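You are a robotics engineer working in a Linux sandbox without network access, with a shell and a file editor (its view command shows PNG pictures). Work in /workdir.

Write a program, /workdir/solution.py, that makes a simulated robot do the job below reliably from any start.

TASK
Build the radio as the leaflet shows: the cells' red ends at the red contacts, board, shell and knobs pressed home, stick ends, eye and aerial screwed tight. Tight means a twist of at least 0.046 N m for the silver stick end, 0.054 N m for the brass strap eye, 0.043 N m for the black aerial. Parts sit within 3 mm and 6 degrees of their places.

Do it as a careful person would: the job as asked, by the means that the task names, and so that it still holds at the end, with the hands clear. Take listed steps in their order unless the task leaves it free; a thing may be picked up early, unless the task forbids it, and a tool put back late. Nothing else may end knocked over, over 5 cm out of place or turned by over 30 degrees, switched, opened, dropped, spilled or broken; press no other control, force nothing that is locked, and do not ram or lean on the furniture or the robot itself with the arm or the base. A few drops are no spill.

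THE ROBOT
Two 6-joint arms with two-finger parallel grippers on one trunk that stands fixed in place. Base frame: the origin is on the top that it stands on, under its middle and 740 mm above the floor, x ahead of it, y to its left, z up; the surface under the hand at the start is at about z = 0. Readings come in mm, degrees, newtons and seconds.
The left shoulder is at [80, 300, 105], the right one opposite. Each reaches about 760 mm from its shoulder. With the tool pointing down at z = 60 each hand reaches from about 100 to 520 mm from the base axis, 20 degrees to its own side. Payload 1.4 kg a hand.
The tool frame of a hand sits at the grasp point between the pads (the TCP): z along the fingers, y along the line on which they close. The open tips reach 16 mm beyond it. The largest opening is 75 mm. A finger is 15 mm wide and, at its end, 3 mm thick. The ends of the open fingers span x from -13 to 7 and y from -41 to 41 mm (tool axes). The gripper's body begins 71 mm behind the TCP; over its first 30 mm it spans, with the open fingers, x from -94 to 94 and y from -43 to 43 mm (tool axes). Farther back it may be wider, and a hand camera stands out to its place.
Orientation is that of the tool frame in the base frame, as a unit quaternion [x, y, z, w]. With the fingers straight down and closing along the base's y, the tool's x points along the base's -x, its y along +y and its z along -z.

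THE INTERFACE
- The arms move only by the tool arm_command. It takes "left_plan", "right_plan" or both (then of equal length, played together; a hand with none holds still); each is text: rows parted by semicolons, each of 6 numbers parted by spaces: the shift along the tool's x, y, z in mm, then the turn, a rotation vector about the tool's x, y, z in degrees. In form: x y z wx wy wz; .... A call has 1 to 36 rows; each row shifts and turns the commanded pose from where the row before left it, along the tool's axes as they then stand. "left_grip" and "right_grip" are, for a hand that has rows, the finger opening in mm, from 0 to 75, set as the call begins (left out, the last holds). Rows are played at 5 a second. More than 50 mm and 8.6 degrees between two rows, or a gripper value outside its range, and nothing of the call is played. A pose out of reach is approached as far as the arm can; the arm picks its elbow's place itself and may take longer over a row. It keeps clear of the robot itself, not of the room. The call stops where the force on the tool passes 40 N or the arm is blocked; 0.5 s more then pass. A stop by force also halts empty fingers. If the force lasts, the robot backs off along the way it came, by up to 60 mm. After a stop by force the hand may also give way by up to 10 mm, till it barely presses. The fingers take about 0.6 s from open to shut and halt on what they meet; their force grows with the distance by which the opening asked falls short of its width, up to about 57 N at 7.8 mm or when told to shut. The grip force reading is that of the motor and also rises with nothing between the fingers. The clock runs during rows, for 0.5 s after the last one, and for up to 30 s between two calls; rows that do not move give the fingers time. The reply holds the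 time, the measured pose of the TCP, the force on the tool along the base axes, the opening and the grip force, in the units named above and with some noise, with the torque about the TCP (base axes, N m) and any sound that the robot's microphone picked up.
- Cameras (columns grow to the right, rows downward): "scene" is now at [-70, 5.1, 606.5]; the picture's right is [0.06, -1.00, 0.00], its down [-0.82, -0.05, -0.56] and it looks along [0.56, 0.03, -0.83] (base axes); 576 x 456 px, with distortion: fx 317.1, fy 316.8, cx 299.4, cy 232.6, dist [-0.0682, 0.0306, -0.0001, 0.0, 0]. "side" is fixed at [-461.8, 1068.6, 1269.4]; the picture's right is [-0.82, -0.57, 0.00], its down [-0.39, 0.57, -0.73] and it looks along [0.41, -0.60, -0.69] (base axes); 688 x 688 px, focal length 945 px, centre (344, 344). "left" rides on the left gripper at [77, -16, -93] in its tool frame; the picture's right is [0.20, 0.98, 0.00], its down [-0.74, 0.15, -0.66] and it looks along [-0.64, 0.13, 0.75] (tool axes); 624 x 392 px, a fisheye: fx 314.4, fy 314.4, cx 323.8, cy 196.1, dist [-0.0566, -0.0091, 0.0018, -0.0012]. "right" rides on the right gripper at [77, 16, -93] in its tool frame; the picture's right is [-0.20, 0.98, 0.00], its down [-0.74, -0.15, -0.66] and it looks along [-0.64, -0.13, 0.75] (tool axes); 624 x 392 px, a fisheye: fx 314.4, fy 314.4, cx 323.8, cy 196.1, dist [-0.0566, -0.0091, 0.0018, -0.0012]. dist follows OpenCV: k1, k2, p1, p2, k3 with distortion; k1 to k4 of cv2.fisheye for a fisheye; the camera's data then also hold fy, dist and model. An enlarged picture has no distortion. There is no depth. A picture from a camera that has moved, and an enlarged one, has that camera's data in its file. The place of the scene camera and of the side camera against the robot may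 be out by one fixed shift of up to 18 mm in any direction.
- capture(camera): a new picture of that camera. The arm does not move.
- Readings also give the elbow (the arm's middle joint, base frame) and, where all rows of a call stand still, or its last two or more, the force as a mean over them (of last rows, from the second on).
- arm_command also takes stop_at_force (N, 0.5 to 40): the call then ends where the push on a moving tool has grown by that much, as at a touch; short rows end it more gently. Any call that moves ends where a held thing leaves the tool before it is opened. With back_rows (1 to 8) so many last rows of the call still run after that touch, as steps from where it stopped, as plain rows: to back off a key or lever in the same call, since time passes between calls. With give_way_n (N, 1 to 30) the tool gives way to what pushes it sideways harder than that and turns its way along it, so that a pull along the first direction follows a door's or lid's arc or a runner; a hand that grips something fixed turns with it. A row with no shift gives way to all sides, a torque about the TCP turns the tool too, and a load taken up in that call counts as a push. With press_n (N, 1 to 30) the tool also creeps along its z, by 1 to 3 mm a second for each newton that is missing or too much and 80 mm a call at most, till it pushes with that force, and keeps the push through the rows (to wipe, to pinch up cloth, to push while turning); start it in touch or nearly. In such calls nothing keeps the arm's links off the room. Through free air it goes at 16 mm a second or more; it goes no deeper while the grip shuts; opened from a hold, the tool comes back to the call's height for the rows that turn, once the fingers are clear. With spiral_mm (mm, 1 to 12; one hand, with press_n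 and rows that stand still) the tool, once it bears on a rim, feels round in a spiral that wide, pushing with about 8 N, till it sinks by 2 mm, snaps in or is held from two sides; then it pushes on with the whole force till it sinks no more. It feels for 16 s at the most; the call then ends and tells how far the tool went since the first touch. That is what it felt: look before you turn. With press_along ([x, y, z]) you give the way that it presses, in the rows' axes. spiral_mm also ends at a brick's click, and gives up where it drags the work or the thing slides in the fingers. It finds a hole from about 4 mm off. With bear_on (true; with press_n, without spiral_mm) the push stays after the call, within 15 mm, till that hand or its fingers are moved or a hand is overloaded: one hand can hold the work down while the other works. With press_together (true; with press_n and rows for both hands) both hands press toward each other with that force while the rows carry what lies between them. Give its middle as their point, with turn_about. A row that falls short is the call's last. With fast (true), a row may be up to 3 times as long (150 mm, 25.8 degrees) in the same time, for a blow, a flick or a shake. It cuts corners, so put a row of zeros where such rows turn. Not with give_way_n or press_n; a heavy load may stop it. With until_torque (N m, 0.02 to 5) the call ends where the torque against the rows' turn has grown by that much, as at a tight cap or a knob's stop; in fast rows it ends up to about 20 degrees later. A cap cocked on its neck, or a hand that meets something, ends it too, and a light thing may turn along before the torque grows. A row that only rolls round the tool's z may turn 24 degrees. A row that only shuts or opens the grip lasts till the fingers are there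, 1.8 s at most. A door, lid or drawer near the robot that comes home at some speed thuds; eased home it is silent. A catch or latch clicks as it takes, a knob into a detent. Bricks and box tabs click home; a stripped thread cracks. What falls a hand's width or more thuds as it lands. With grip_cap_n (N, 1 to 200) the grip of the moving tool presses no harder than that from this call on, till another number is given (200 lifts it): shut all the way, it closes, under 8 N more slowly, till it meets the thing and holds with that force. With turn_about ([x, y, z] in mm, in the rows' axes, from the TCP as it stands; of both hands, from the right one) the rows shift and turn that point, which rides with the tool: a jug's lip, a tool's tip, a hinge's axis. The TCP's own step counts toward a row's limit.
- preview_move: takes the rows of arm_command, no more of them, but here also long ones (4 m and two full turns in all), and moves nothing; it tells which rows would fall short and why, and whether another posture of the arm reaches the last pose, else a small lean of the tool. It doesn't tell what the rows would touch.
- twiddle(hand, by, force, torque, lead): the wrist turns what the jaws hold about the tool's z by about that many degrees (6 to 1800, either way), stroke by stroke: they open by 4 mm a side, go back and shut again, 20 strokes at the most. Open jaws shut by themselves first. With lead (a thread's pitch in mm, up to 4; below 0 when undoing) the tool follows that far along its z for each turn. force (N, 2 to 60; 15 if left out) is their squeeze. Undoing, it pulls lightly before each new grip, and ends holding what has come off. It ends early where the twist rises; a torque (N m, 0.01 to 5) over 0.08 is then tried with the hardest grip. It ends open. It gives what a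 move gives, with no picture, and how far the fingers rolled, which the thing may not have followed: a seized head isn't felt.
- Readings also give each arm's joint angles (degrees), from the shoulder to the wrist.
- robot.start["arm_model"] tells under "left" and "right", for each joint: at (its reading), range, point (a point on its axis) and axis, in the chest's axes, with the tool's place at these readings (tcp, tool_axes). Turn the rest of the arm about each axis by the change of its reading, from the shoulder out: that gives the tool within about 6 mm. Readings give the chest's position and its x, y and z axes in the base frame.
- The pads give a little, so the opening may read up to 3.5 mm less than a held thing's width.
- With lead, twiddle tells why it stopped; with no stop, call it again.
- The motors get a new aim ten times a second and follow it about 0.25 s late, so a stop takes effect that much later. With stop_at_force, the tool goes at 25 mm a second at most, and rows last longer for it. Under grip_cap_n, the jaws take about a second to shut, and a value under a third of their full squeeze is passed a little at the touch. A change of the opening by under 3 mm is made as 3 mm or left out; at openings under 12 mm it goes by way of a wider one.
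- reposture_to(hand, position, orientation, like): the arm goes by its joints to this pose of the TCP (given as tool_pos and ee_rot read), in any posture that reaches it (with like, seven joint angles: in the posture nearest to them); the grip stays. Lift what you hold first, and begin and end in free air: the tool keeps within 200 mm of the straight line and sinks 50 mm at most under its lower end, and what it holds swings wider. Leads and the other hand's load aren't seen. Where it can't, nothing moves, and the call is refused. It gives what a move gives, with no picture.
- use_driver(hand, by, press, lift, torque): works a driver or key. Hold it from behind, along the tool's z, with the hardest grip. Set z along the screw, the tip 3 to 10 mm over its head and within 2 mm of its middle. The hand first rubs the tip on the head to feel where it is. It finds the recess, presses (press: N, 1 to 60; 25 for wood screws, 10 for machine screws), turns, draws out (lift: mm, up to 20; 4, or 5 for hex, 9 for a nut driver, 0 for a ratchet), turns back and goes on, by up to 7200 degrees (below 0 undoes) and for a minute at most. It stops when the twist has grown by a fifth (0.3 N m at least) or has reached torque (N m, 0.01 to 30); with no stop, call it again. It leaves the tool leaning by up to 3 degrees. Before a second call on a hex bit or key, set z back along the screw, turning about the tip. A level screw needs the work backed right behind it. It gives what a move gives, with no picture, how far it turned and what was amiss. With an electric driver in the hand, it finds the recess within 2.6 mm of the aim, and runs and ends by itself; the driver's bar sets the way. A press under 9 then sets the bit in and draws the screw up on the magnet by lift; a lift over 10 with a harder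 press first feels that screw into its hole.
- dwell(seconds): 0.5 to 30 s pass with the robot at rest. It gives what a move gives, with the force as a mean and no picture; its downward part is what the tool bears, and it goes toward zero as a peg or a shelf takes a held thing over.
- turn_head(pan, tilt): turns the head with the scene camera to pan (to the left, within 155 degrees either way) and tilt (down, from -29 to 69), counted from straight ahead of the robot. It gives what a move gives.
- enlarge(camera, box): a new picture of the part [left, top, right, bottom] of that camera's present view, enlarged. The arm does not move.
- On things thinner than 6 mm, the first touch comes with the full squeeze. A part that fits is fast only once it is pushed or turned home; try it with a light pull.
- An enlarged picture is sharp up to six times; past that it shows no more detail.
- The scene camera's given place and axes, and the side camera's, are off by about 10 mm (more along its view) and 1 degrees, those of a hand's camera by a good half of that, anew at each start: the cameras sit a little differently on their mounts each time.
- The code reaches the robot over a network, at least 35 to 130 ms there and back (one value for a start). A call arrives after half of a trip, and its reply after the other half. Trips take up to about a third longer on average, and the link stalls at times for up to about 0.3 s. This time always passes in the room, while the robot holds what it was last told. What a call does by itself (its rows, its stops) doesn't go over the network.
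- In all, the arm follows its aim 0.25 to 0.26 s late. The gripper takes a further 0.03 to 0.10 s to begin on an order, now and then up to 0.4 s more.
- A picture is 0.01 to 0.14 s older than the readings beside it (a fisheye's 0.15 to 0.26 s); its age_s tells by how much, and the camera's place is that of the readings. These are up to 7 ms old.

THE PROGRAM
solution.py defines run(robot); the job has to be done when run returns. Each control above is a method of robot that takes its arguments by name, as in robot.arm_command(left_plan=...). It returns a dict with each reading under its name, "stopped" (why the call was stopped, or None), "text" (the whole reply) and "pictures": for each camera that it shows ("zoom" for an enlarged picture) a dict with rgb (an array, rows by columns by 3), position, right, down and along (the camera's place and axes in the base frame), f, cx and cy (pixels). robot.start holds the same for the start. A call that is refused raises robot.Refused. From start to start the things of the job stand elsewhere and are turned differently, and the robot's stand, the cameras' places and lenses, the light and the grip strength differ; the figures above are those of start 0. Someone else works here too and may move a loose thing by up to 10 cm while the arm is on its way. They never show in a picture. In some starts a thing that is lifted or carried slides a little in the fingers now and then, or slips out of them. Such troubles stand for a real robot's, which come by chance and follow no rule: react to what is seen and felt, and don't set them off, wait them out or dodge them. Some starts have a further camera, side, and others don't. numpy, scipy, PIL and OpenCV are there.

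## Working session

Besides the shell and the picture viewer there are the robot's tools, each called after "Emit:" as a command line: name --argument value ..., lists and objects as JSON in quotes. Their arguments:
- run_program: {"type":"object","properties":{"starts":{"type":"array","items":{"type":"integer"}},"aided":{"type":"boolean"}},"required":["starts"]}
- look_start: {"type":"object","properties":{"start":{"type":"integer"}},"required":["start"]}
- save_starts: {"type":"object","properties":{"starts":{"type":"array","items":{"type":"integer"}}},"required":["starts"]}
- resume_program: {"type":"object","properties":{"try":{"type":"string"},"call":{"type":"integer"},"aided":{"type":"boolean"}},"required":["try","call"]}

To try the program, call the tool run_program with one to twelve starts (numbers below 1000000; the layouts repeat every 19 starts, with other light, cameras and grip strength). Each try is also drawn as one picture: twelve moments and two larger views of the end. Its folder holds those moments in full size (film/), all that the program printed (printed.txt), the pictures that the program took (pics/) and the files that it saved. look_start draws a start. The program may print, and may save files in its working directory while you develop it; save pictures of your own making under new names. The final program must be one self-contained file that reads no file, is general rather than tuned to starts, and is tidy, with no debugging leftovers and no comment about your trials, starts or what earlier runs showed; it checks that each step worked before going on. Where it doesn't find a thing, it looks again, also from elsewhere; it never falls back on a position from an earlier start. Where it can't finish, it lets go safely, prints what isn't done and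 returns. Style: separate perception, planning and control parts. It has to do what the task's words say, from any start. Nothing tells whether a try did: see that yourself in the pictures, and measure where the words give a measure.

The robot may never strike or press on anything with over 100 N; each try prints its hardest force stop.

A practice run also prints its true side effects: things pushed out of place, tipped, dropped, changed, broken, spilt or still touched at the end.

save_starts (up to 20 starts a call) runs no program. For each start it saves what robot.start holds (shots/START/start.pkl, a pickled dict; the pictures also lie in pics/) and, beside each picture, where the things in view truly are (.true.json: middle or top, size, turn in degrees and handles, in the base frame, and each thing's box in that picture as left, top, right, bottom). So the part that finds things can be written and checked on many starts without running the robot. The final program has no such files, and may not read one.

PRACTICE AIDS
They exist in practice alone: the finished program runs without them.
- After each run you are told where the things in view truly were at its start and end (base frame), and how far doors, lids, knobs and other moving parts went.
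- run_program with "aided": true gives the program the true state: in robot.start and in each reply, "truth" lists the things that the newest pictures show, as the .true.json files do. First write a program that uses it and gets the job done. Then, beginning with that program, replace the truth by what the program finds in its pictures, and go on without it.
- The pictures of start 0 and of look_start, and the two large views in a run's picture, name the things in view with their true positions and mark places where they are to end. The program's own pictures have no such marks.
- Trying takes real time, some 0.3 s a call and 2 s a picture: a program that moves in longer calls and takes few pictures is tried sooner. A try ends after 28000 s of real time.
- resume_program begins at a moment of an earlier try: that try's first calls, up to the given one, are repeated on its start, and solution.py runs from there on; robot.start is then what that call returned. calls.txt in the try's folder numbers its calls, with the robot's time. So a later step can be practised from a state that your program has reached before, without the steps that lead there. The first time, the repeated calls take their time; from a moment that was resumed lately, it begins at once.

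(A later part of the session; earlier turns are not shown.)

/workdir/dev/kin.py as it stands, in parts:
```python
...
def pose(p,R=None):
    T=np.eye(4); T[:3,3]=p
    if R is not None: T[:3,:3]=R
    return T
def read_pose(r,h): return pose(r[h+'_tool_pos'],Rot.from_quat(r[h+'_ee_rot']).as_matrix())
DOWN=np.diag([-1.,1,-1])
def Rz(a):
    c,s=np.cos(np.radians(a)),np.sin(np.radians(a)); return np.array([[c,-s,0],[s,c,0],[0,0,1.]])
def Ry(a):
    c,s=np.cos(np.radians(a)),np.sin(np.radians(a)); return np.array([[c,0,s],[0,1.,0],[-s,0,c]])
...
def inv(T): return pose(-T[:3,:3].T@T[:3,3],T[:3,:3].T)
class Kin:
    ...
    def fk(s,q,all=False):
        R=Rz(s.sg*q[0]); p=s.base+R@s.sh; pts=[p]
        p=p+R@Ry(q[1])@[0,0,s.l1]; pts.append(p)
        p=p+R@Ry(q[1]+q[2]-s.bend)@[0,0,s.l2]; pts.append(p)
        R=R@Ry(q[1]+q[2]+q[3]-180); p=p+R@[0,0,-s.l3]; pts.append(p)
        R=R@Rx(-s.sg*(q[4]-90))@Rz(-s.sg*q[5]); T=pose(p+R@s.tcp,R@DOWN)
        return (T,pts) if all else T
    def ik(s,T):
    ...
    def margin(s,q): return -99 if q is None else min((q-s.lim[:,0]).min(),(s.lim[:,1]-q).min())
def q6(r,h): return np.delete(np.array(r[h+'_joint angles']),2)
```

```bash
cd /workdir; cat > dev/cam.py <<'EOF'
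class Cam:
    def __init__(s,p,T=None):
        s.p=p; s.f=p['f']; s.fy=p.get('fy',p['f']); s.cx=p['cx']; s.cy=p['cy']; s.model=p.get('model'); s.dist=np.array(p.get('dist',[0]*5))
        R=np.array([p['right'],p['down'],p['along']]).T; u,_,v=np.linalg.svd(R)
        s.T=pose(p['position'],u@v) if T is None else T
        s.rgb=p.get('rgb')
    def pix(s,C):
        if s.model=='fisheye':
            r=np.hypot(C[...,0],C[...,1])+1e-12; t=np.arctan2(r,C[...,2]); k=s.dist; t2=t*t
            g=t*(1+t2*(k[0]+t2*(k[1]+t2*(k[2]+t2*k[3]))))/r; x,y=C[...,0]*g,C[...,1]*g
        else:
            x,y=C[...,0]/C[...,2],C[...,1]/C[...,2]
            if s.model:
                k=s.dist; r2=x*x+y*y; g=1+r2*(k[0]+r2*(k[1]+r2*k[4]))
                x,y=x*g+2*k[2]*x*y+k[3]*(r2+2*x*x),y*g+k[2]*(r2+2*y*y)+2*k[3]*x*y
        return np.stack([s.f*x+s.cx,s.fy*y+s.cy],-1)
    def proj(s,P): return s.pix((np.asarray(P,float)-s.T[:3,3])@s.T[:3,:3])
    def ray(s,uv):
        uv=np.asarray(uv,float); x=(uv[...,0]-s.cx)/s.f; y=(uv[...,1]-s.cy)/s.fy
        assert not s.model
        return np.stack([x,y,np.ones_like(x)],-1)@s.T[:3,:3].T
    def onz(s,uv,z):
        d=s.ray(uv); return s.T[:3,3]+d*((z-s.T[2,3])/d[...,2])[...,None]
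EOF
cat > dev/exp_base.py <<'EOF'
import time, pickle, os
def txt(rows): return '; '.join(' '.join(f'{v:.3f}' for v in r) for r in rows)
def err(A,B):
    return np.round(B[:3,3]-A[:3,3],2), np.round(Rot.from_matrix(B[:3,:3]@A[:3,:3].T).as_rotvec(degrees=True),2)
def row(A,B):
    D=inv(A)@B; return np.r_[D[:3,3],Rot.from_matrix(D[:3,:3]).as_rotvec(degrees=True)]
def line(A,B,step=40,turn=8):
    d=B[:3,3]-A[:3,3]; rv=Rot.from_matrix(A[:3,:3].T@B[:3,:3]).as_rotvec()
    n=max(1,int(np.ceil(np.linalg.norm(d)/step)),int(np.ceil(np.degrees(np.linalg.norm(rv))/turn)))
    return [pose(A[:3,3]+d*i/n,A[:3,:3]@Rot.from_rotvec(rv*i/n).as_matrix()) for i in range(1,n+1)]
class X:
    def __init__(s,robot):
        s.r=robot; s.last=robot.start; H=('left','right'); s.cmd={h:read_pose(robot.start,h) for h in H}; s.log=[]; s.k={h:Kin(h) for h in H}
        s.lens={c:{k:v for k,v in p.items() if k!='rgb'} for c,p in robot.start['pictures'].items()}
        s.mount={h:inv(s.k[h].fk(q6(robot.start,h)))@Cam(s.lens[h]).T for h in H}; s.verbose=True
    def jpath(s,h,T):
        k=s.k[h]; a=k.ik(s.cmd[h]); b=k.ik(T); assert k.margin(b)>0,(b,T)
        for n in range(1,200):
            P=[s.cmd[h]]+[k.fk(a+(b-a)*i/n) for i in range(1,n+1)]; R=np.array([row(P[i],P[i+1]) for i in range(n)])
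            if np.linalg.norm(R[:,:3],axis=1).max()<45 and np.linalg.norm(R[:,3:],axis=1).max()<8.3: return P[1:]
    def play(s,h,P,grip=None,hold=0,**kw):
        P=[s.cmd[h]]+P; rows=[row(P[i],P[i+1]) for i in range(len(P)-1)]+[np.zeros(6)]*hold; T=P[-1]
        while rows:
            a={h+'_plan':txt(rows[:36])}; rows=rows[36:]
            if grip is not None: a[h+'_grip']=grip
            r=s.r.arm_command(**a,**kw)
        s.cmd[h]=T; s.last=r; e=err(T,read_pose(r,h))
        extra=[l for l in r['text'].split('\n') if not l.startswith(('t:','left_','right_','chest','head pan','left joints allow','right joints allow'))]
        if s.verbose or extra: print(h,'go',np.round(T[:3,3]),'err',*e,'F',r[h+'_force'],'w',r[h+'_width'],r[h+'_gripper_force'],'t',r['t'],r['stopped'] or '',extra or '')
        if r['stopped'] or np.linalg.norm(e[0])>8 or np.linalg.norm(e[1])>4: s.cmd[h]=read_pose(r,h)
        return r
    def go(s,h,T,**kw): return s.play(h,s.jpath(h,T),**kw)
    def lin(s,h,T,step=40,**kw): return s.play(h,line(s.cmd[h],T,step),**kw)
    def cam(s,c):
        return Cam(s.lens[c],read_pose(s.last,c)@s.mount[c]) if c in s.mount else Cam(s.lens[c])
    def keep(s,tag,r,cam):
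        p=dict(r['pictures'][cam]); s.log.append(dict(tag=tag,pic=p,truth=r.get('truth'),read={k:v for k,v in s.last.items() if k not in('pictures','text')}))
    def cap(s,tag,c): s.keep(tag,s.r.capture(camera=c),c)
    def zoom(s,tag,c,P,rad):
        P=np.array(P,float); C=s.cam(c); uv=C.proj(P); r=rad*C.f/np.linalg.norm(P-C.T[:3,3])
        W,H={'scene':(576,456),'side':(688,688)}.get(c,(624,392))
        bx=[int(max(0,uv[0]-r)),int(max(0,uv[1]-r)),int(min(W,uv[0]+r)),int(min(H,uv[1]+r))]
        try: s.keep(tag,s.r.enlarge(camera=c,box=bx),'zoom'); s.log[-1]['box']=bx; s.log[-1]['cam']=c
        except s.r.Refused as e: print('refused',bx,e)
    def save(s,name='log.pkl'): pickle.dump(s.log,open(name,'wb'))
EOF
cat > tmp/jig.py <<'EOF'
import sys; sys.path.insert(0,'dev')
exec(open('dev/kin.py').read()); exec(open('dev/cam.py').read())
import json,cv2
p=json.load(open('runs/003_start4/pics/008_zoom.json')); c=Cam(p)
for uv,z in [((120,70),25),((488,90),25),((487,368),25),((75,338),25),((290,185),50),((205,57),50),((397,68),50),((16,122),15)]:
    print(uv,c.onz(uv,z).round(1))
EOF
python3 tmp/jig.py
```

```text
(120, 70) [412.4 123.3  25. ]
(488, 90) [413.1 -55.9  25. ]
(487, 368) [258.4 -56.1  25. ]
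(75, 338) [260. 123.  25.]
(290, 185) [331.   34.3  50. ]
(205, 57) [402.2  79.5  50. ]
(397, 68) [402.2 -10.7  50. ]
(16, 122) [384.4 171.4  15. ]
```

```bash
cd /workdir; cat > dev/e1.py <<'EOF'
def views(x,h,target,n,seed,zmin=105,dmin=130,dmax=260):
    rng=np.random.default_rng(seed); k=x.k[h]; out=[]
    for i in range(30000):
        R=Rot.from_rotvec(np.r_[rng.uniform(-45,45,2),0],degrees=True).as_matrix()@Rz(rng.uniform(-180,180))@DOWN
        Rc=R@x.mount[h][:3,:3]; d=Rc@np.array([rng.uniform(-.15,.15),rng.uniform(-.35,-.15),1]); d/=np.linalg.norm(d)
        if d[2]>-0.55: continue
        c=np.array(target)-d*rng.uniform(dmin,dmax); T=pose(c-R@x.mount[h][:3,3],R)
        if T[2,3]<zmin or T[2,3]>200 or T[0,3]>440 or c[2]<120: continue
        corners=np.array([[a,b,-71] for a in(-94,94) for b in (-43,43)]+[[0,41,16],[0,-41,16]])@R.T+T[:3,3]
        if corners[:,2].min()<95 or corners[:,0].max()>490: continue
        q=k.ik(T)
        if k.margin(q)>3: out.append((T,d,q))
    sel=[min(out,key=lambda o:o[1][2])]
    while len(sel)<n: sel.append(max(out,key=lambda o:min(np.linalg.norm(o[1]-s[1])+0.002*np.abs(o[2]-s[2]).max() for s in sel)))
    sel.sort(key=lambda o:o[2][5])
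    return sel
def run(robot):
    x=X(robot); J=[311,37,20]
    x.go('right',pose([230,-330,170],DOWN))
    for i,(T,d,q) in enumerate(views(x,'left',J,10,1)):
        x.go('left',T,hold=1); print(i,d.round(2),q.round())
        x.cap(f'L{i}f','left'); x.zoom(f'L{i}','left',J,115)
        if i in(0,3,6,9): x.zoom(f'Lg{i}','side',T[:3,3]+T[:3,:3]@[0,0,-60],130)
    x.go('left',pose([230,330,170],DOWN))
    for i,(T,d,q) in enumerate(views(x,'right',J,6,1)):
        x.go('right',T,hold=1); print(i,d.round(2),q.round())
        x.cap(f'R{i}f','right'); x.zoom(f'R{i}','right',J,115)
    x.save()
EOF
cat dev/kin.py dev/cam.py dev/exp_base.py dev/e1.py > solution.py
cat > dev/show.py <<'EOF'
import pickle,cv2,numpy as np,sys,glob
def load(run):
    d=glob.glob(f'/workdir/runs/{int(run):03d}_*')[0]
    return {e['tag']:e for e in pickle.load(open(d+'/log.pkl','rb'))}
def tile(ims,cols,out='/workdir/tmp/a.png',size=None,gain=1.0):
    ims=[np.clip(255*(i/255.)**(1/gain),0,255).astype(np.uint8) for i in ims]
    if size: ims=[cv2.resize(i,None,fx=size/max(i.shape[:2]),fy=size/max(i.shape[:2]),interpolation=cv2.INTER_AREA) for i in ims]
    H=max(i.shape[0] for i in ims); W=max(i.shape[1] for i in ims); rows=-(-len(ims)//cols)
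    o=np.zeros((rows*H,cols*W,3),np.uint8)
    for k,i in enumerate(ims): o[k//cols*H:k//cols*H+i.shape[0],k%cols*W:k%cols*W+i.shape[1]]=i
    cv2.imwrite(out,o[...,::-1])
if __name__=='__main__':
    L=load(sys.argv[1]); tile([L[t]['pic']['rgb'] for t in sys.argv[4:]],int(sys.argv[2]),gain=float(sys.argv[3]))
EOF
```

```text
(no output)
```

Emit:
run_program --starts '[4]' --aided true

```text
start 4: the program ran to its end; ended at 59 s after 54 calls; force stops 0; side effects: none; picture: runs/005_start4/film.png
truly, at the start (base frame, mm): yellow cell middle [154.0, -24.0, 9.0], turned -108.0 degrees; yellow cell middle [300.0, -110.0, 17.0], turned -90.0 degrees; black display middle [484.0, -222.0, 22.0], turned -62.0 degrees; purple radio module middle [307.0, -375.0, 30.0], turned -103.0 degrees; red gimbal middle [483.0, 0.0, 32.0], turned 103.0 degrees; orange switch middle [444.0, -377.0, 32.0], turned -159.0 degrees; blue gimbal middle [223.0, -358.0, 32.0], turned 156.0 degrees; orange switch middle [474.0, -311.0, 32.0], turned -30.0 degrees; green main board middle [310.0, -210.0, 15.0], turned -90.0 degrees; white front shell middle [322.0, 383.0, 21.0], turned 45.0 degrees; silver stick end middle [397.0, -245.0, 14.0], turned -160.0 degrees; black knob middle [250.0, 175.0, 16.0], turned -90.0 degrees; silver stick end middle [413.0, -323.0, 14.0], turned -104.0 degrees; black knob middle [302.0, 193.0, 16.0], turned 83.0 degrees; brass strap eye middle [436.0, 219.0, 16.0], turned -29.0 degrees; black aerial middle [455.0, -110.0, 48.0], turned -90.0 degrees
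truly, at the end (base frame, mm): yellow cell middle [154.0, -24.0, 9.0], turned -108.0 degrees; yellow cell middle [300.0, -110.0, 17.0], turned -90.0 degrees; black display middle [484.0, -222.0, 22.0], turned -62.0 degrees; purple radio module middle [307.0, -375.0, 30.0], turned -103.0 degrees; red gimbal middle [483.0, 0.0, 32.0], turned 103.0 degrees; orange switch middle [444.0, -377.0, 32.0], turned -159.0 degrees; blue gimbal middle [223.0, -358.0, 32.0], turned 156.0 degrees; orange switch middle [474.0, -311.0, 32.0], turned -30.0 degrees; green main board middle [310.0, -210.0, 15.0], turned -90.0 degrees; white front shell middle [322.0, 383.0, 21.0], turned 45.0 degrees; silver stick end middle [397.0, -245.0, 14.0], turned -160.0 degrees; black knob middle [250.0, 175.0, 16.0], turned -90.0 degrees; silver stick end middle [413.0, -323.0, 14.0], turned -104.0 degrees; black knob middle [302.0, 193.0, 16.0], turned 83.0 degrees; brass strap eye middle [436.0, 219.0, 16.0], turned -29.0 degrees; black aerial middle [455.0, -110.0, 48.0], turned -90.0 degrees
9 -0.28 -0.17] F [1.0, -1.0, 0.3] w 75.0 0.1 t 11.2  
1 [-0.42 -0.13 -0.9 ] [  52.   22.   81.   80.   95. -113.]
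left go [239.  22. 136.] err [-0.99  0.44 -1.65] [ 0.28  0.46 -0.14] F [0.0, -2.8, -0.3] w 75.0 0.2 t 13.6  
2 [ 0.3   0.25 -0.92] [  83.   14.  104.   78.  134. -112.]
left go [364. 117. 126.] err [ 0.12  1.54 -0.35] [ 0.35 -0.45 -0.32] F [-1.5, 0.0, -0.2] w 75.0 0.2 t 17.3  
3 [-0.39 -0.72 -0.57] [  23.   19.   82.   82.   59. -102.]
left go [254. 107. 121.] err [-0.9   0.17 -0.16] [ 0.11  0.42 -0.19] F [0.7, -0.2, 0.1] w 75.0 0.1 t 20.4  
4 [ 0.59 -0.57 -0.58] [ 44. -17. 122.  45.  87.  -2.]
left go [328.  64. 124.] err [ 0.55  1.02 -0.77] [ 0.33 -0.22 -0.26] F [-1.8, 1.3, -1.5] w 75.0 0.0 t 24.1  
5 [ 0.  0. -1.] [24. 20. 89. 73. 65. 71.]
left go [232.  -2. 116.] err [-1.2  -0.01 -0.88] [-0.01  0.47 -0.28] F [1.2, -2.2, 1.2] w 75.0 0.1 t 26.6  
6 [ 0.69  0.45 -0.57] [ 69.  10.  96.  71. 123. 106.]
left go [247.  60. 142.] err [-0.54  0.62 -1.01] [ 0.6   0.08 -0.08] F [1.7, -0.6, 1.2] w 75.0 0.1 t 29.2  
7 [ 0.54 -0.04 -0.84] [ 41. -36. 146.  22.  84. 107.]
left go [303.  -7. 126.] err [-0.12  0.01 -0.05] [-0.45 -0.18 -0.11] F [-2.5, 2.8, -2.7] w 75.0 0.0 t 31.3  
8 [ 0.21  0.55 -0.81] [ 50.  23.  76.  80.  99. 107.]
left go [378.  77. 123.] err [-1.28  0.83 -1.34] [ 0.36 -0.24 -0.13] F [-0.2, 0.8, 0.1] w 75.0 0.0 t 34.0  
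9 [-0.5  -0.16 -0.85] [ 14.  21.  96.  69.  48. 114.]
left go [230. 330. 170.] err [1.6 0.  0.3] [-0.23 -0.34  0.34] F [0.6, -1.2, 0.7] w 75.0 0.1 t 37.8  
right go [241.  17. 117.] err [-1.07 -0.82 -0.96] [0.16 0.24 0.13] F [-0.6, -0.2, 1.7] w 75.0 0.1 t 45.5  
0 [ 0.33  0.21 -0.92] [  83.    2.  125.   33.  131. -112.]
right go [333.  44. 127.] err [ 0.77 -0.77  0.83] [ 0.44 -0.27  0.1 ] F [-2.2, -2.6, -0.9] w 75.0 0.0 t 47.6  
1 [-0.38  0.16 -0.91] [  58.   27.   72.   73.   92. -109.]
right go [347. -33. 117.] err [ 0.43 -1.52 -1.22] [-0.26 -0.21  0.09] F [2.4, 2.0, 0.6] w 75.0 0.0 t 50.1  
2 [-0.31  0.77 -0.56] [ 35.  24.  78.  74.  56. -79.]
right go [257. -39. 127.] err [-1.67 -0.76 -1.15] [-0.1   0.48  0.56] F [1.1, 1.7, 0.8] w 75.0 0.1 t 53.2  
3 [ 0.59  0.58 -0.56] [ 53.  -9. 117.  39.  93.   9.]
right go [344.   9. 127.] err [ 0.11 -0.8  -0.49] [-0.25 -0.61  0.45] F [-2.7, -0.8, -1.2] w 75.0 0.1 t 56.7  
4 [-0.04 -0.   -1.  ] [33. 29. 74. 73. 67. 80.]
right go [233.  64. 131.] err [-1.92 -0.55 -1.32] [-0.54  0.36  0.32] F [-0.4, 1.7, 0.2] w 75.0 0.0 t 59.2  
5 [ 0.76 -0.26 -0.59] [ 72.  18.  85.  65. 123.  85.]
```

```bash
cd /workdir; python3 dev/show.py 5 3 1.5 L0 L2 L4 L6 L8 L9
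```

```text
(no output)
```

View /workdir/tmp/a.png

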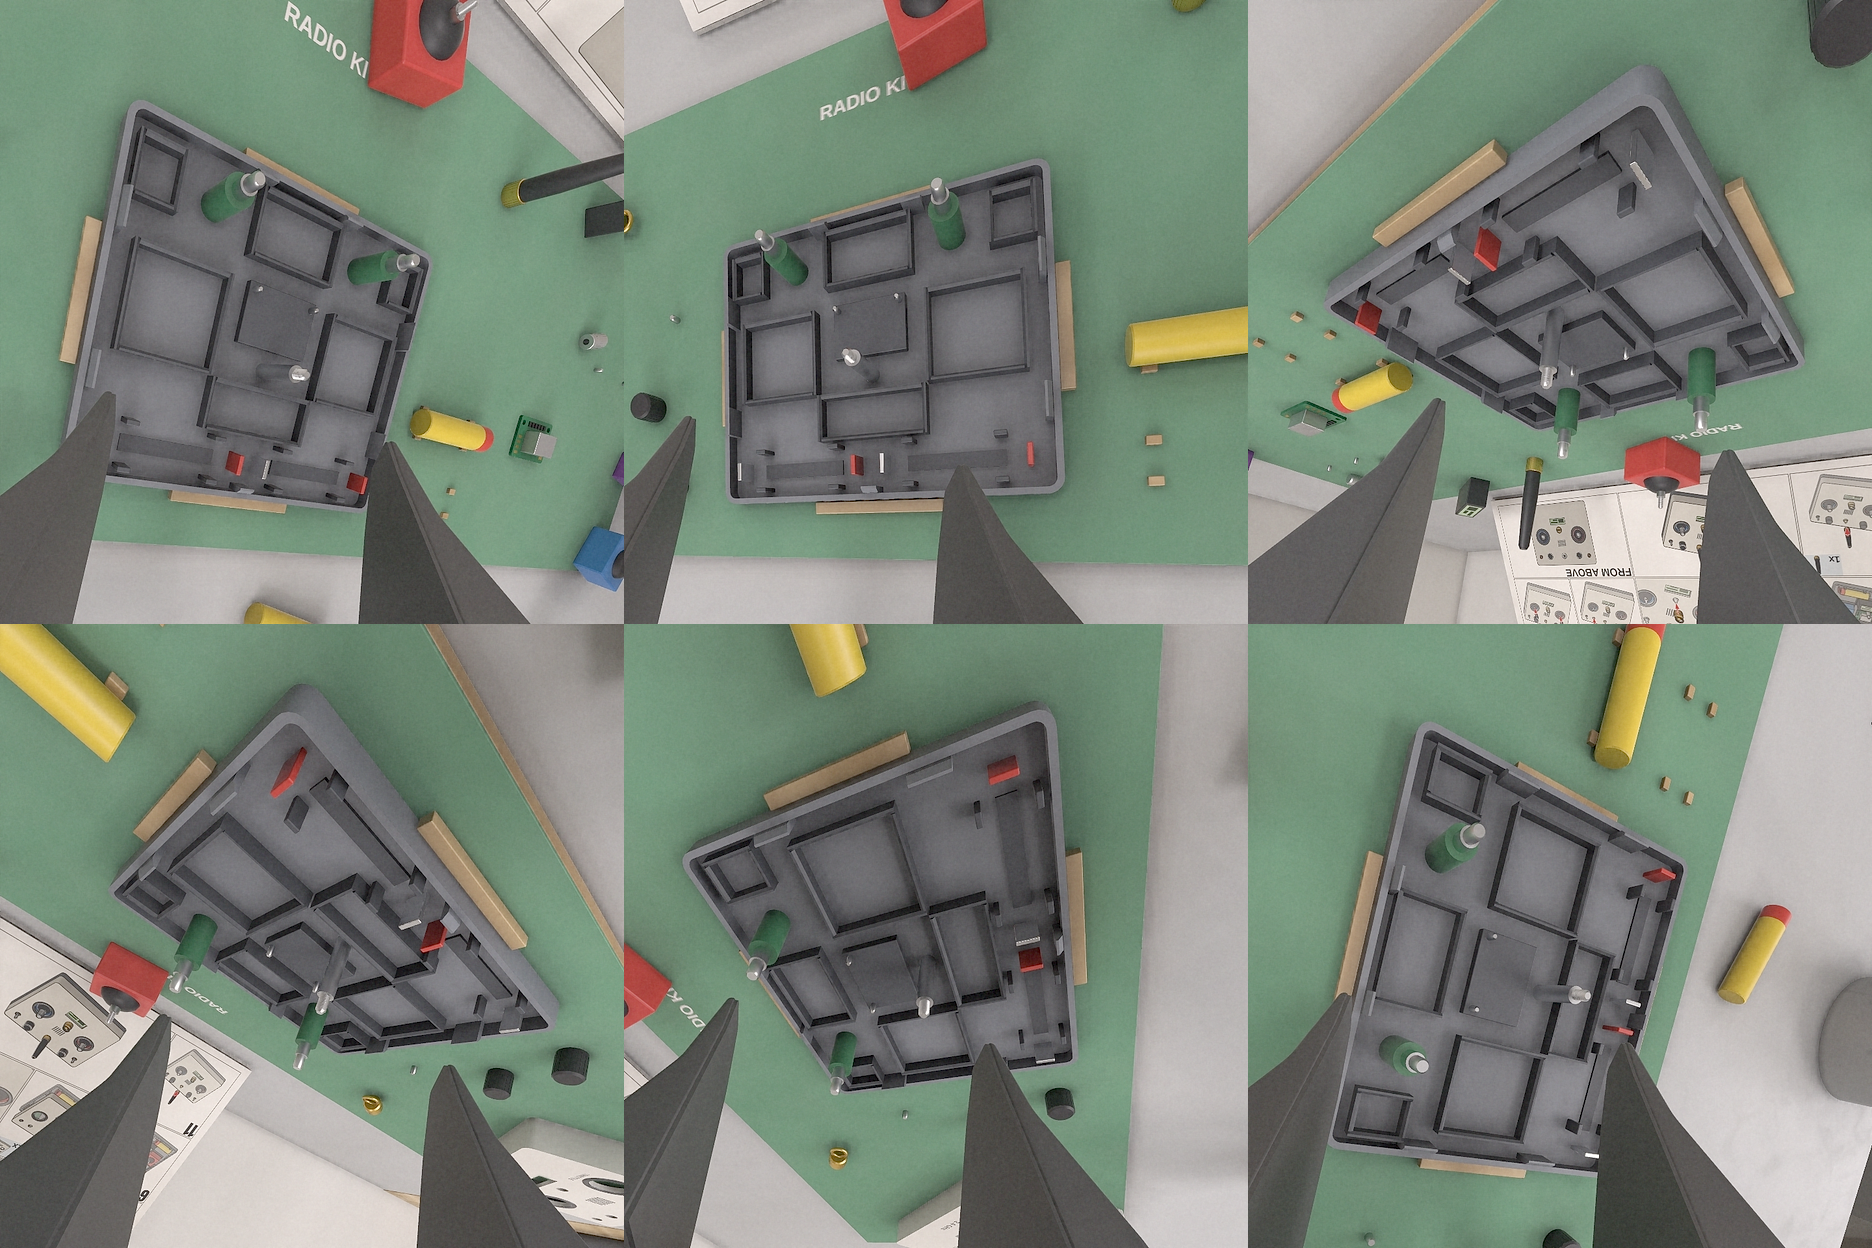

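```bash
cd /workdir; python3 -c "
import sys; sys.path.insert(0,'dev')
from show import *
L=load(5); tile([L[t]['pic']['rgb'] for t in 'Lg0 Lg3 Lg6 Lg9'.split()],4,gain=1.7,size=480)"
```

```text
(no output)
```

View /workdir/tmp/a.png

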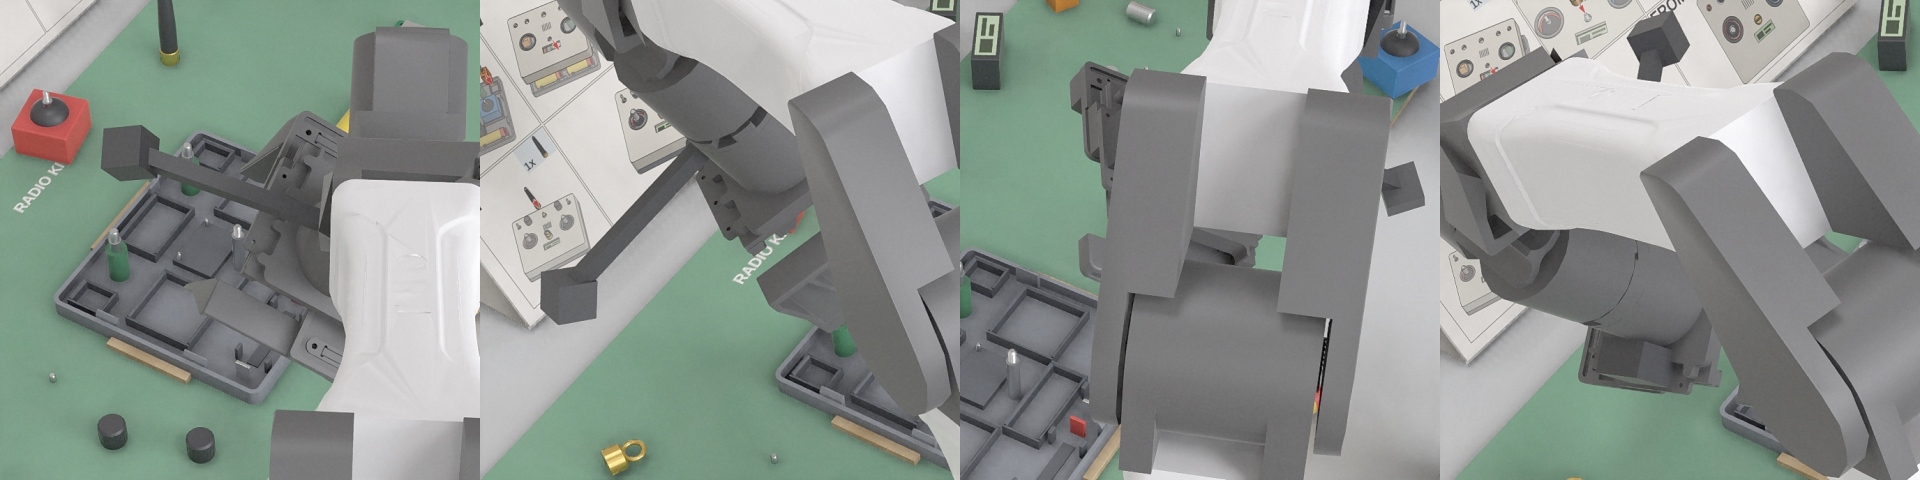

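```bash
cd /workdir; cat > dev/e2.py <<'EOF'
def views(x,h,target,n,seed,zmin=100,dmin=130,dmax=220,low=-0.5):
    rng=np.random.default_rng(seed); k=x.k[h]; out=[]
    for i in range(8000):
        R=Rot.from_rotvec(np.r_[rng.uniform(-45,45,2),0],degrees=True).as_matrix()@Rz(rng.uniform(-180,180))@DOWN
        Rc=R@x.mount[h][:3,:3]; d=Rc@np.array([rng.uniform(-.15,.15),rng.uniform(-.35,-.2),1]); d/=np.linalg.norm(d)
        if d[2]>low: continue
        c=np.array(target)-d*rng.uniform(dmin,dmax); T=pose(c-R@x.mount[h][:3,3],R)
        if T[2,3]<zmin or T[2,3]>200 or T[0,3]>470 or c[2]<110 or c[0]>500 or c[0]<130: continue
        corners=np.array([[a,b,-71] for a in(-94,94) for b in (-43,43)]+[[0,41,16],[0,-41,16]])@R.T+T[:3,3]
        if corners[:,2].min()<92 or corners[:,0].max()>510 or corners[:,0].min()<110: continue
        q=k.ik(T)
        if k.margin(q)>3: out.append((T,d,q))
    sel=[min(out,key=lambda o:o[1][2])]
    while len(sel)<n: sel.append(max(out,key=lambda o:min(np.linalg.norm(o[1]-s[1]) for s in sel)))
    sel.sort(key=lambda o:o[2][5])
    return sel
def run(robot):
    x=X(robot); x.verbose=False
    tr={}
    for t in robot.start['truth']: tr.setdefault(t['name'].split()[-1],[]).append(t)
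    x.go('right',pose([215,-130,125],Rz(45)@Ry(-42)@DOWN),hold=1)
    for i,(yaw,g) in enumerate([(-20,75),(-20,0),(-110,75),(-110,30),(-110,0),(-160,30)]):
        T=pose([330,80,125],Rz(yaw)@DOWN); x.go('left',T,grip=g,hold=4)
        if i in (0,2,5): x.zoom(f'G{i}','right',T[:3,3]+T[:3,:3]@[0,0,-70],130)
        x.zoom(f'Gz{i}','right',T[:3,3]+T[:3,:3]@[-10,0,-25],65)
    T=pose([200,300,150],Rz(0)@DOWN)
    for g in (75,45,20,0):
        x.go('left',T,grip=g,hold=4); x.cap(f'F{g}f','left'); x.zoom(f'F{g}','left',T[:3,3],50)
    x.go('left',T,grip=75)
    def shoot(h,name,t,n,rad,**kw):
        for i,(T,d,q) in enumerate(views(x,h,t['centre'],n,1,**kw)):
            x.go(h,T,hold=1); x.zoom(f'{name}{i}',h,t['centre'],rad)
    shoot('left','shell',tr['shell'][0],6,125,dmin=170,dmax=260)
    shoot('left','eye',tr['eye'][0],4,30)
    shoot('left','knob',tr['knob'][0],2,30)
    x.go('left',pose([200,300,150],Rz(0)@DOWN))
    shoot('right','board',tr['board'][0],4,42)
    shoot('right','cell',tr['cell'][1],3,50)
    shoot('right','end',tr['end'][0],4,28)
    shoot('right','module',tr['module'][0],4,48)
    shoot('right','gimbal',tr['gimbal'][1],4,50)
    shoot('right','switch',tr['switch'][1],3,45)
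    shoot('right','display',tr['display'][0],3,50)
    shoot('right','aerial',tr['aerial'][0],2,60)
    x.save()
EOF
cat dev/kin.py dev/cam.py dev/exp_base.py dev/e2.py > solution.py
python3 -c "
exec(open('dev/kin.py').read())
print(Kin('right').ik(pose([215,-130,125],Rz(45)@Ry(-42)@DOWN)))
for y in (-20,-110,-160): print(Kin('left').ik(pose([330,80,125],Rz(y)@DOWN)))
"
```

```text
[ 49.01185858 -39.75547523 137.79965924  40.02570712  92.68324504
   2.98357423]
[37.05072953 26.81147498 71.33326095 81.85526407 90.         17.05072953]
[ 45.70968468  20.67664053  80.05981047  79.263549    90.
 -64.29031532]
[  45.79017057   12.17746465   91.07365362   76.74888173   90.
 -114.20982943]
```

Emit:
run_program --starts '[4]' --aided true

```text
start 4: the program ran to its end; ended at 174 s after 108 calls; force stops 0; side effects: none; picture: runs/006_start4/film.png
truly, at the start (base frame, mm): yellow cell middle [154.0, -24.0, 9.0], turned -108.0 degrees; yellow cell middle [300.0, -110.0, 17.0], turned -90.0 degrees; black display middle [484.0, -222.0, 22.0], turned -62.0 degrees; purple radio module middle [307.0, -375.0, 30.0], turned -103.0 degrees; red gimbal middle [483.0, 0.0, 32.0], turned 103.0 degrees; orange switch middle [444.0, -377.0, 32.0], turned -159.0 degrees; blue gimbal middle [223.0, -358.0, 32.0], turned 156.0 degrees; orange switch middle [474.0, -311.0, 32.0], turned -30.0 degrees; green main board middle [310.0, -210.0, 15.0], turned -90.0 degrees; white front shell middle [322.0, 383.0, 21.0], turned 45.0 degrees; silver stick end middle [397.0, -245.0, 14.0], turned -160.0 degrees; black knob middle [250.0, 175.0, 16.0], turned -90.0 degrees; silver stick end middle [413.0, -323.0, 14.0], turned -104.0 degrees; black knob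 middle [302.0, 193.0, 16.0], turned 83.0 degrees; brass strap eye middle [436.0, 219.0, 16.0], turned -29.0 degrees; black aerial middle [455.0, -110.0, 48.0], turned -90.0 degrees
truly, at the end (base frame, mm): yellow cell middle [154.0, -24.0, 9.0], turned -108.0 degrees; yellow cell middle [300.0, -110.0, 17.0], turned -90.0 degrees; black display middle [484.0, -222.0, 22.0], turned -62.0 degrees; purple radio module middle [307.0, -375.0, 30.0], turned -102.0 degrees; red gimbal middle [483.0, 0.0, 32.0], turned 103.0 degrees; orange switch middle [444.0, -377.0, 32.0], turned -159.0 degrees; blue gimbal middle [223.0, -358.0, 32.0], turned 156.0 degrees; orange switch middle [474.0, -311.0, 32.0], turned -30.0 degrees; green main board middle [310.0, -210.0, 15.0], turned -90.0 degrees; white front shell middle [322.0, 383.0, 21.0], turned 45.0 degrees; silver stick end middle [396.0, -245.0, 14.0], turned -162.0 degrees; black knob middle [250.0, 175.0, 16.0], turned -90.0 degrees; silver stick end middle [413.0, -324.0, 14.0], turned -94.0 degrees; black knob middle [302.0, 193.0, 16.0], turned 83.0 degrees; brass strap eye middle [432.0, 221.0, 16.0], turned -30.0 degrees; black aerial middle [455.0, -110.0, 48.0], turned -90.0 degrees
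right go [ 319. -414.  114.] err [-4.25  5.91  0.27] [-1.84  0.34  2.48] F [-1.1, 0.2, 0.2] w 75.0 0.1 t 124.4 stopped in row 10 (right hand): the arm was blocked (forearm on something outside); the commanded pose is now the measured one ['the right forearm leant on something, up to 35 N', 'stops so far: 1', 'stopped in row 10 (right hand): the arm was blocked (forearm on something outside); the commanded pose is now the measured one']
right go [ 335. -333.  107.] err [ 1.8   0.76 -0.72] [ 0.24 -0.03  0.16] F [1.6, 0.6, 0.0] w 75.0 0.1 t 127.0  ['stops so far: 1']
right go [ 204. -383.  125.] err [ 1.79 -1.68  0.44] [-0.49 -0.11 -0.11] F [0.9, 0.2, 0.6] w 75.0 0.1 t 133.1  ['stops so far: 1']
right go [ 212. -319.  115.] err [-0.89 -0.2  -0.94] [0.01 0.11 0.27] F [-1.3, -0.7, -1.1] w 75.0 0.1 t 136.2  ['stops so far: 1']
right go [ 235. -397.  116.] err [-0.35 -0.99 -0.63] [-0.54 -0.32  0.35] F [-0.4, 3.6, -1.6] w 75.0 0.2 t 139.0  ['the right forearm leant on something, up to 4 N', 'stops so far: 1']
right go [ 214. -322.  108.] err [ 0.6  -0.32 -0.84] [ 0.17 -0.16  0.63] F [1.6, 0.4, 1.7] w 75.0 0.1 t 141.7  ['stops so far: 1']
right go [ 438. -360.  117.] err [-1.45 -0.78 -0.09] [-0.28  0.12 -0.37] F [-1.6, 0.8, -0.7] w 75.0 0.3 t 146.8  ['stops so far: 1']
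right go [ 430. -266.  109.] err [ 1.28 -0.41  0.08] [ 0.02 -0.44  0.66] F [-1.9, -0.3, -0.2] w 75.0 0.0 t 150.2  ['stops so far: 1']
right go [ 449. -329.  117.] err [ 1.04 -2.04  0.8 ] [-0.59 -0.4   0.1 ] F [-2.6, 1.4, 0.4] w 75.0 0.0 t 153.1  ['stops so far: 1']
right go [ 428. -227.  112.] err [ 0.05 -0.92 -0.59] [ 0.05  0.21 -0.16] F [-1.1, -0.2, -0.7] w 75.0 0.1 t 158.1  ['stops so far: 1']
right go [ 442. -212.  112.] err [ 1.22 -1.4  -0.44] [ 0.1  -0.25  0.5 ] F [-1.6, -1.1, -0.9] w 75.0 0.1 t 160.3  ['stops so far: 1']
right go [ 463. -248.  116.] err [ 1.11 -2.07 -0.14] [-0.63 -0.28  0.26] F [-3.4, 0.2, -1.5] w 75.0 0.2 t 163.2  ['stops so far: 1']
right go [424. -84. 112.] err [-0.14 -0.59 -1.98] [-0.21  0.19 -0.32] F [-0.2, -0.8, -0.7] w 75.0 0.1 t 170.4  ['stops so far: 1']
right go [ 431. -161.  115.] err [ 1.78 -1.98 -0.22] [-0.47 -0.65  0.42] F [0.5, -0.6, -0.1] w 75.0 0.1 t 173.6  ['stops so far: 1']
```

```bash
cd /workdir; python3 dev/show.py 6 3 1.5 G0 G2 G5 Gz0 Gz2 Gz3
```

```text
(no output)
```

View /workdir/tmp/a.png

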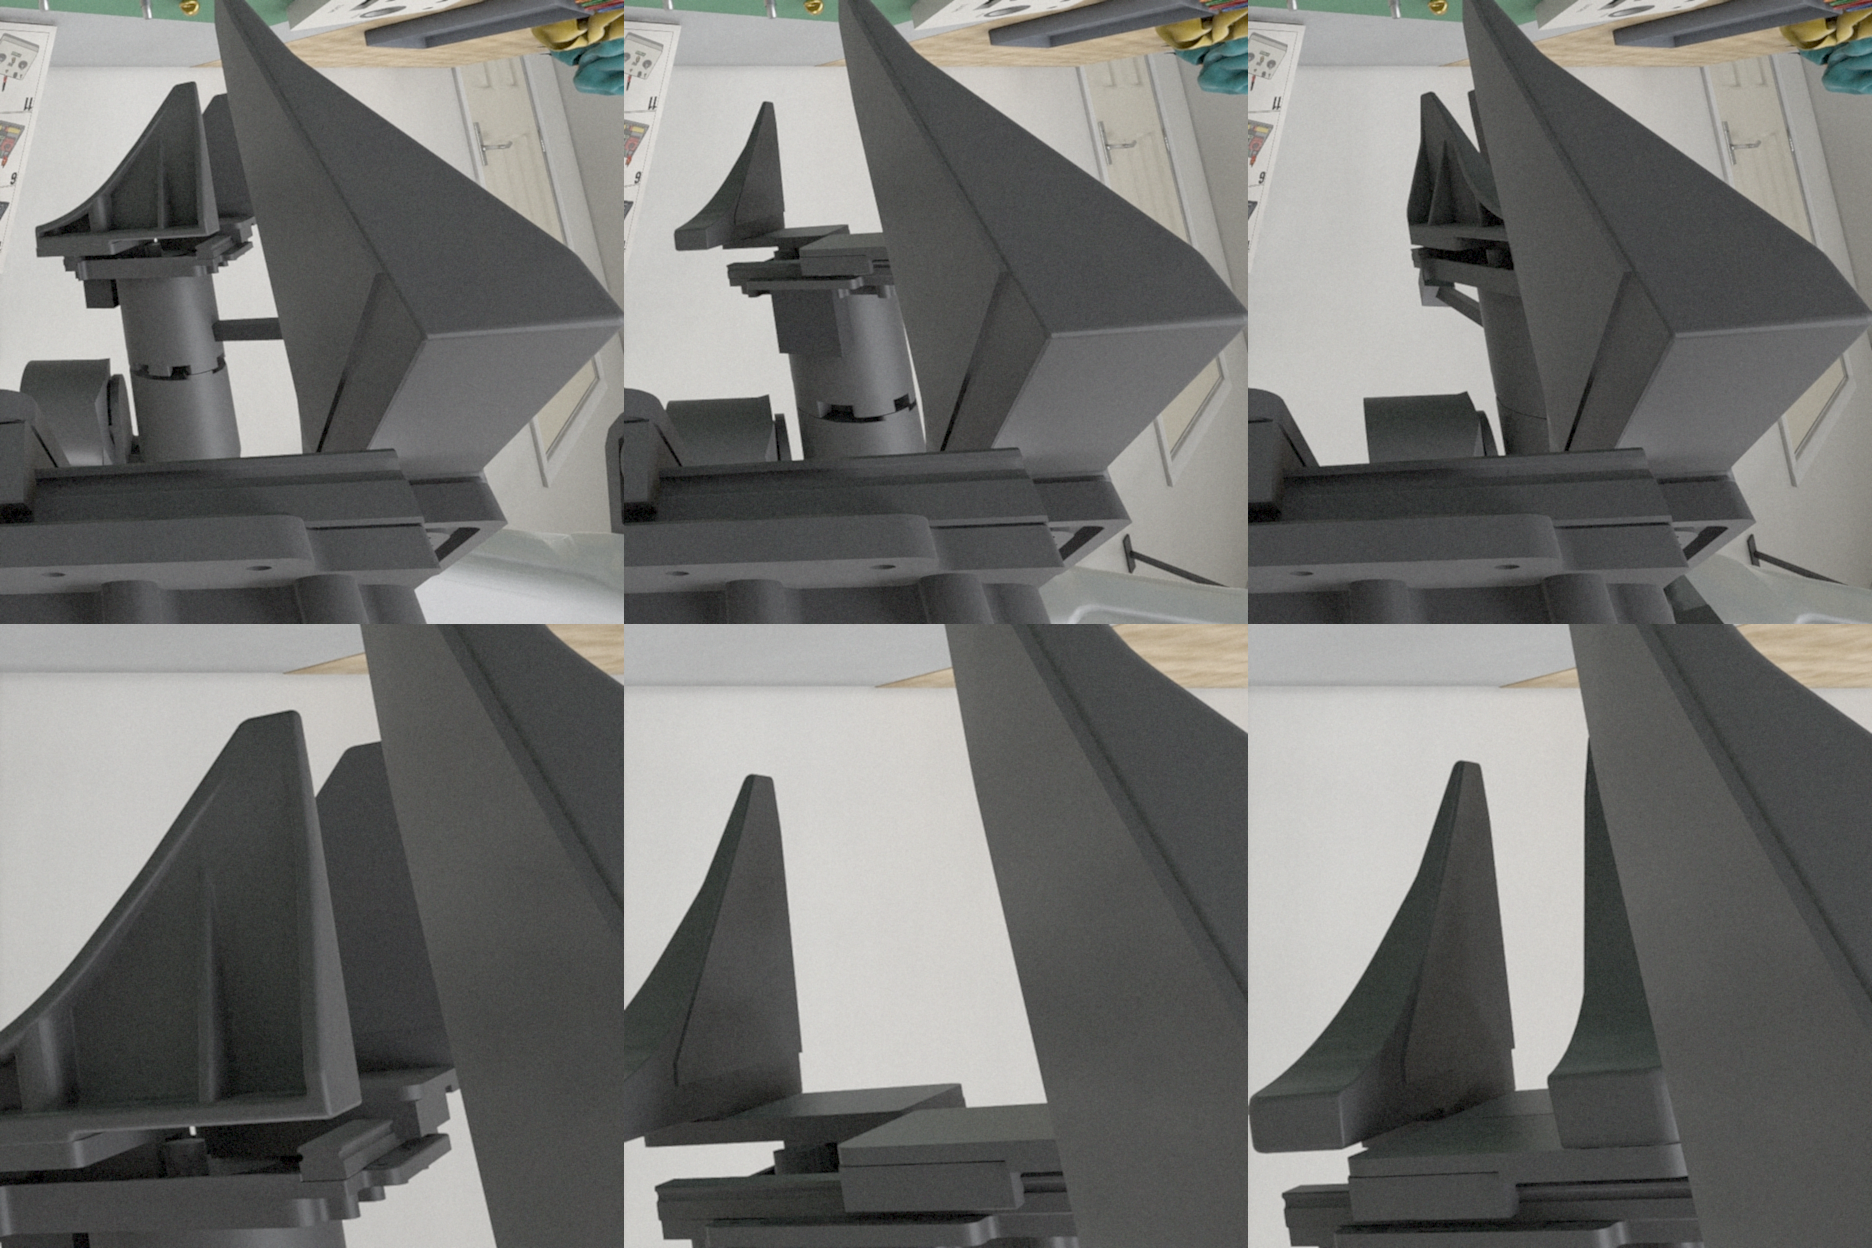

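```bash
cd /workdir; python3 -c "
import sys; sys.path.insert(0,'dev')
from show import *
L=load(6); print(list(L))
tile([L[t]['pic']['rgb'] for t in 'board0 board1 board2 board3 end0 end1 end2 end3 eye0 eye1 eye2 eye3 knob0 knob1 cell0 cell1'.split()],4,gain=1.3,size=420)
tile([L[t]['pic']['rgb'] for t in 'module0 module2 module3 gimbal0 gimbal1 gimbal3 switch0 switch1 switch2 display0 display1 aerial0'.split()],4,gain=1.3,size=420,out='tmp/b.png')
tile([L[t]['pic']['rgb'] for t in 'shell0 shell1 shell2 shell3 shell4 shell5'.split()],3,gain=1.,size=560,out='tmp/c.png')
"
```

```text
['G0', 'Gz0', 'Gz1', 'G2', 'Gz2', 'Gz3', 'Gz4', 'G5', 'Gz5', 'F75f', 'F75', 'F45f', 'F45', 'F20f', 'F20', 'F0f', 'F0', 'shell0', 'shell1', 'shell2', 'shell3', 'shell4', 'shell5', 'eye0', 'eye1', 'eye2', 'eye3', 'knob0', 'knob1', 'board0', 'board1', 'board2', 'board3', 'cell0', 'cell1', 'cell2', 'end0', 'end1', 'end2', 'end3', 'module0', 'module1', 'module2', 'module3', 'gimbal0', 'gimbal1', 'gimbal2', 'gimbal3', 'switch0', 'switch1', 'switch2', 'display0', 'display1', 'display2', 'aerial0', 'aerial1']
```

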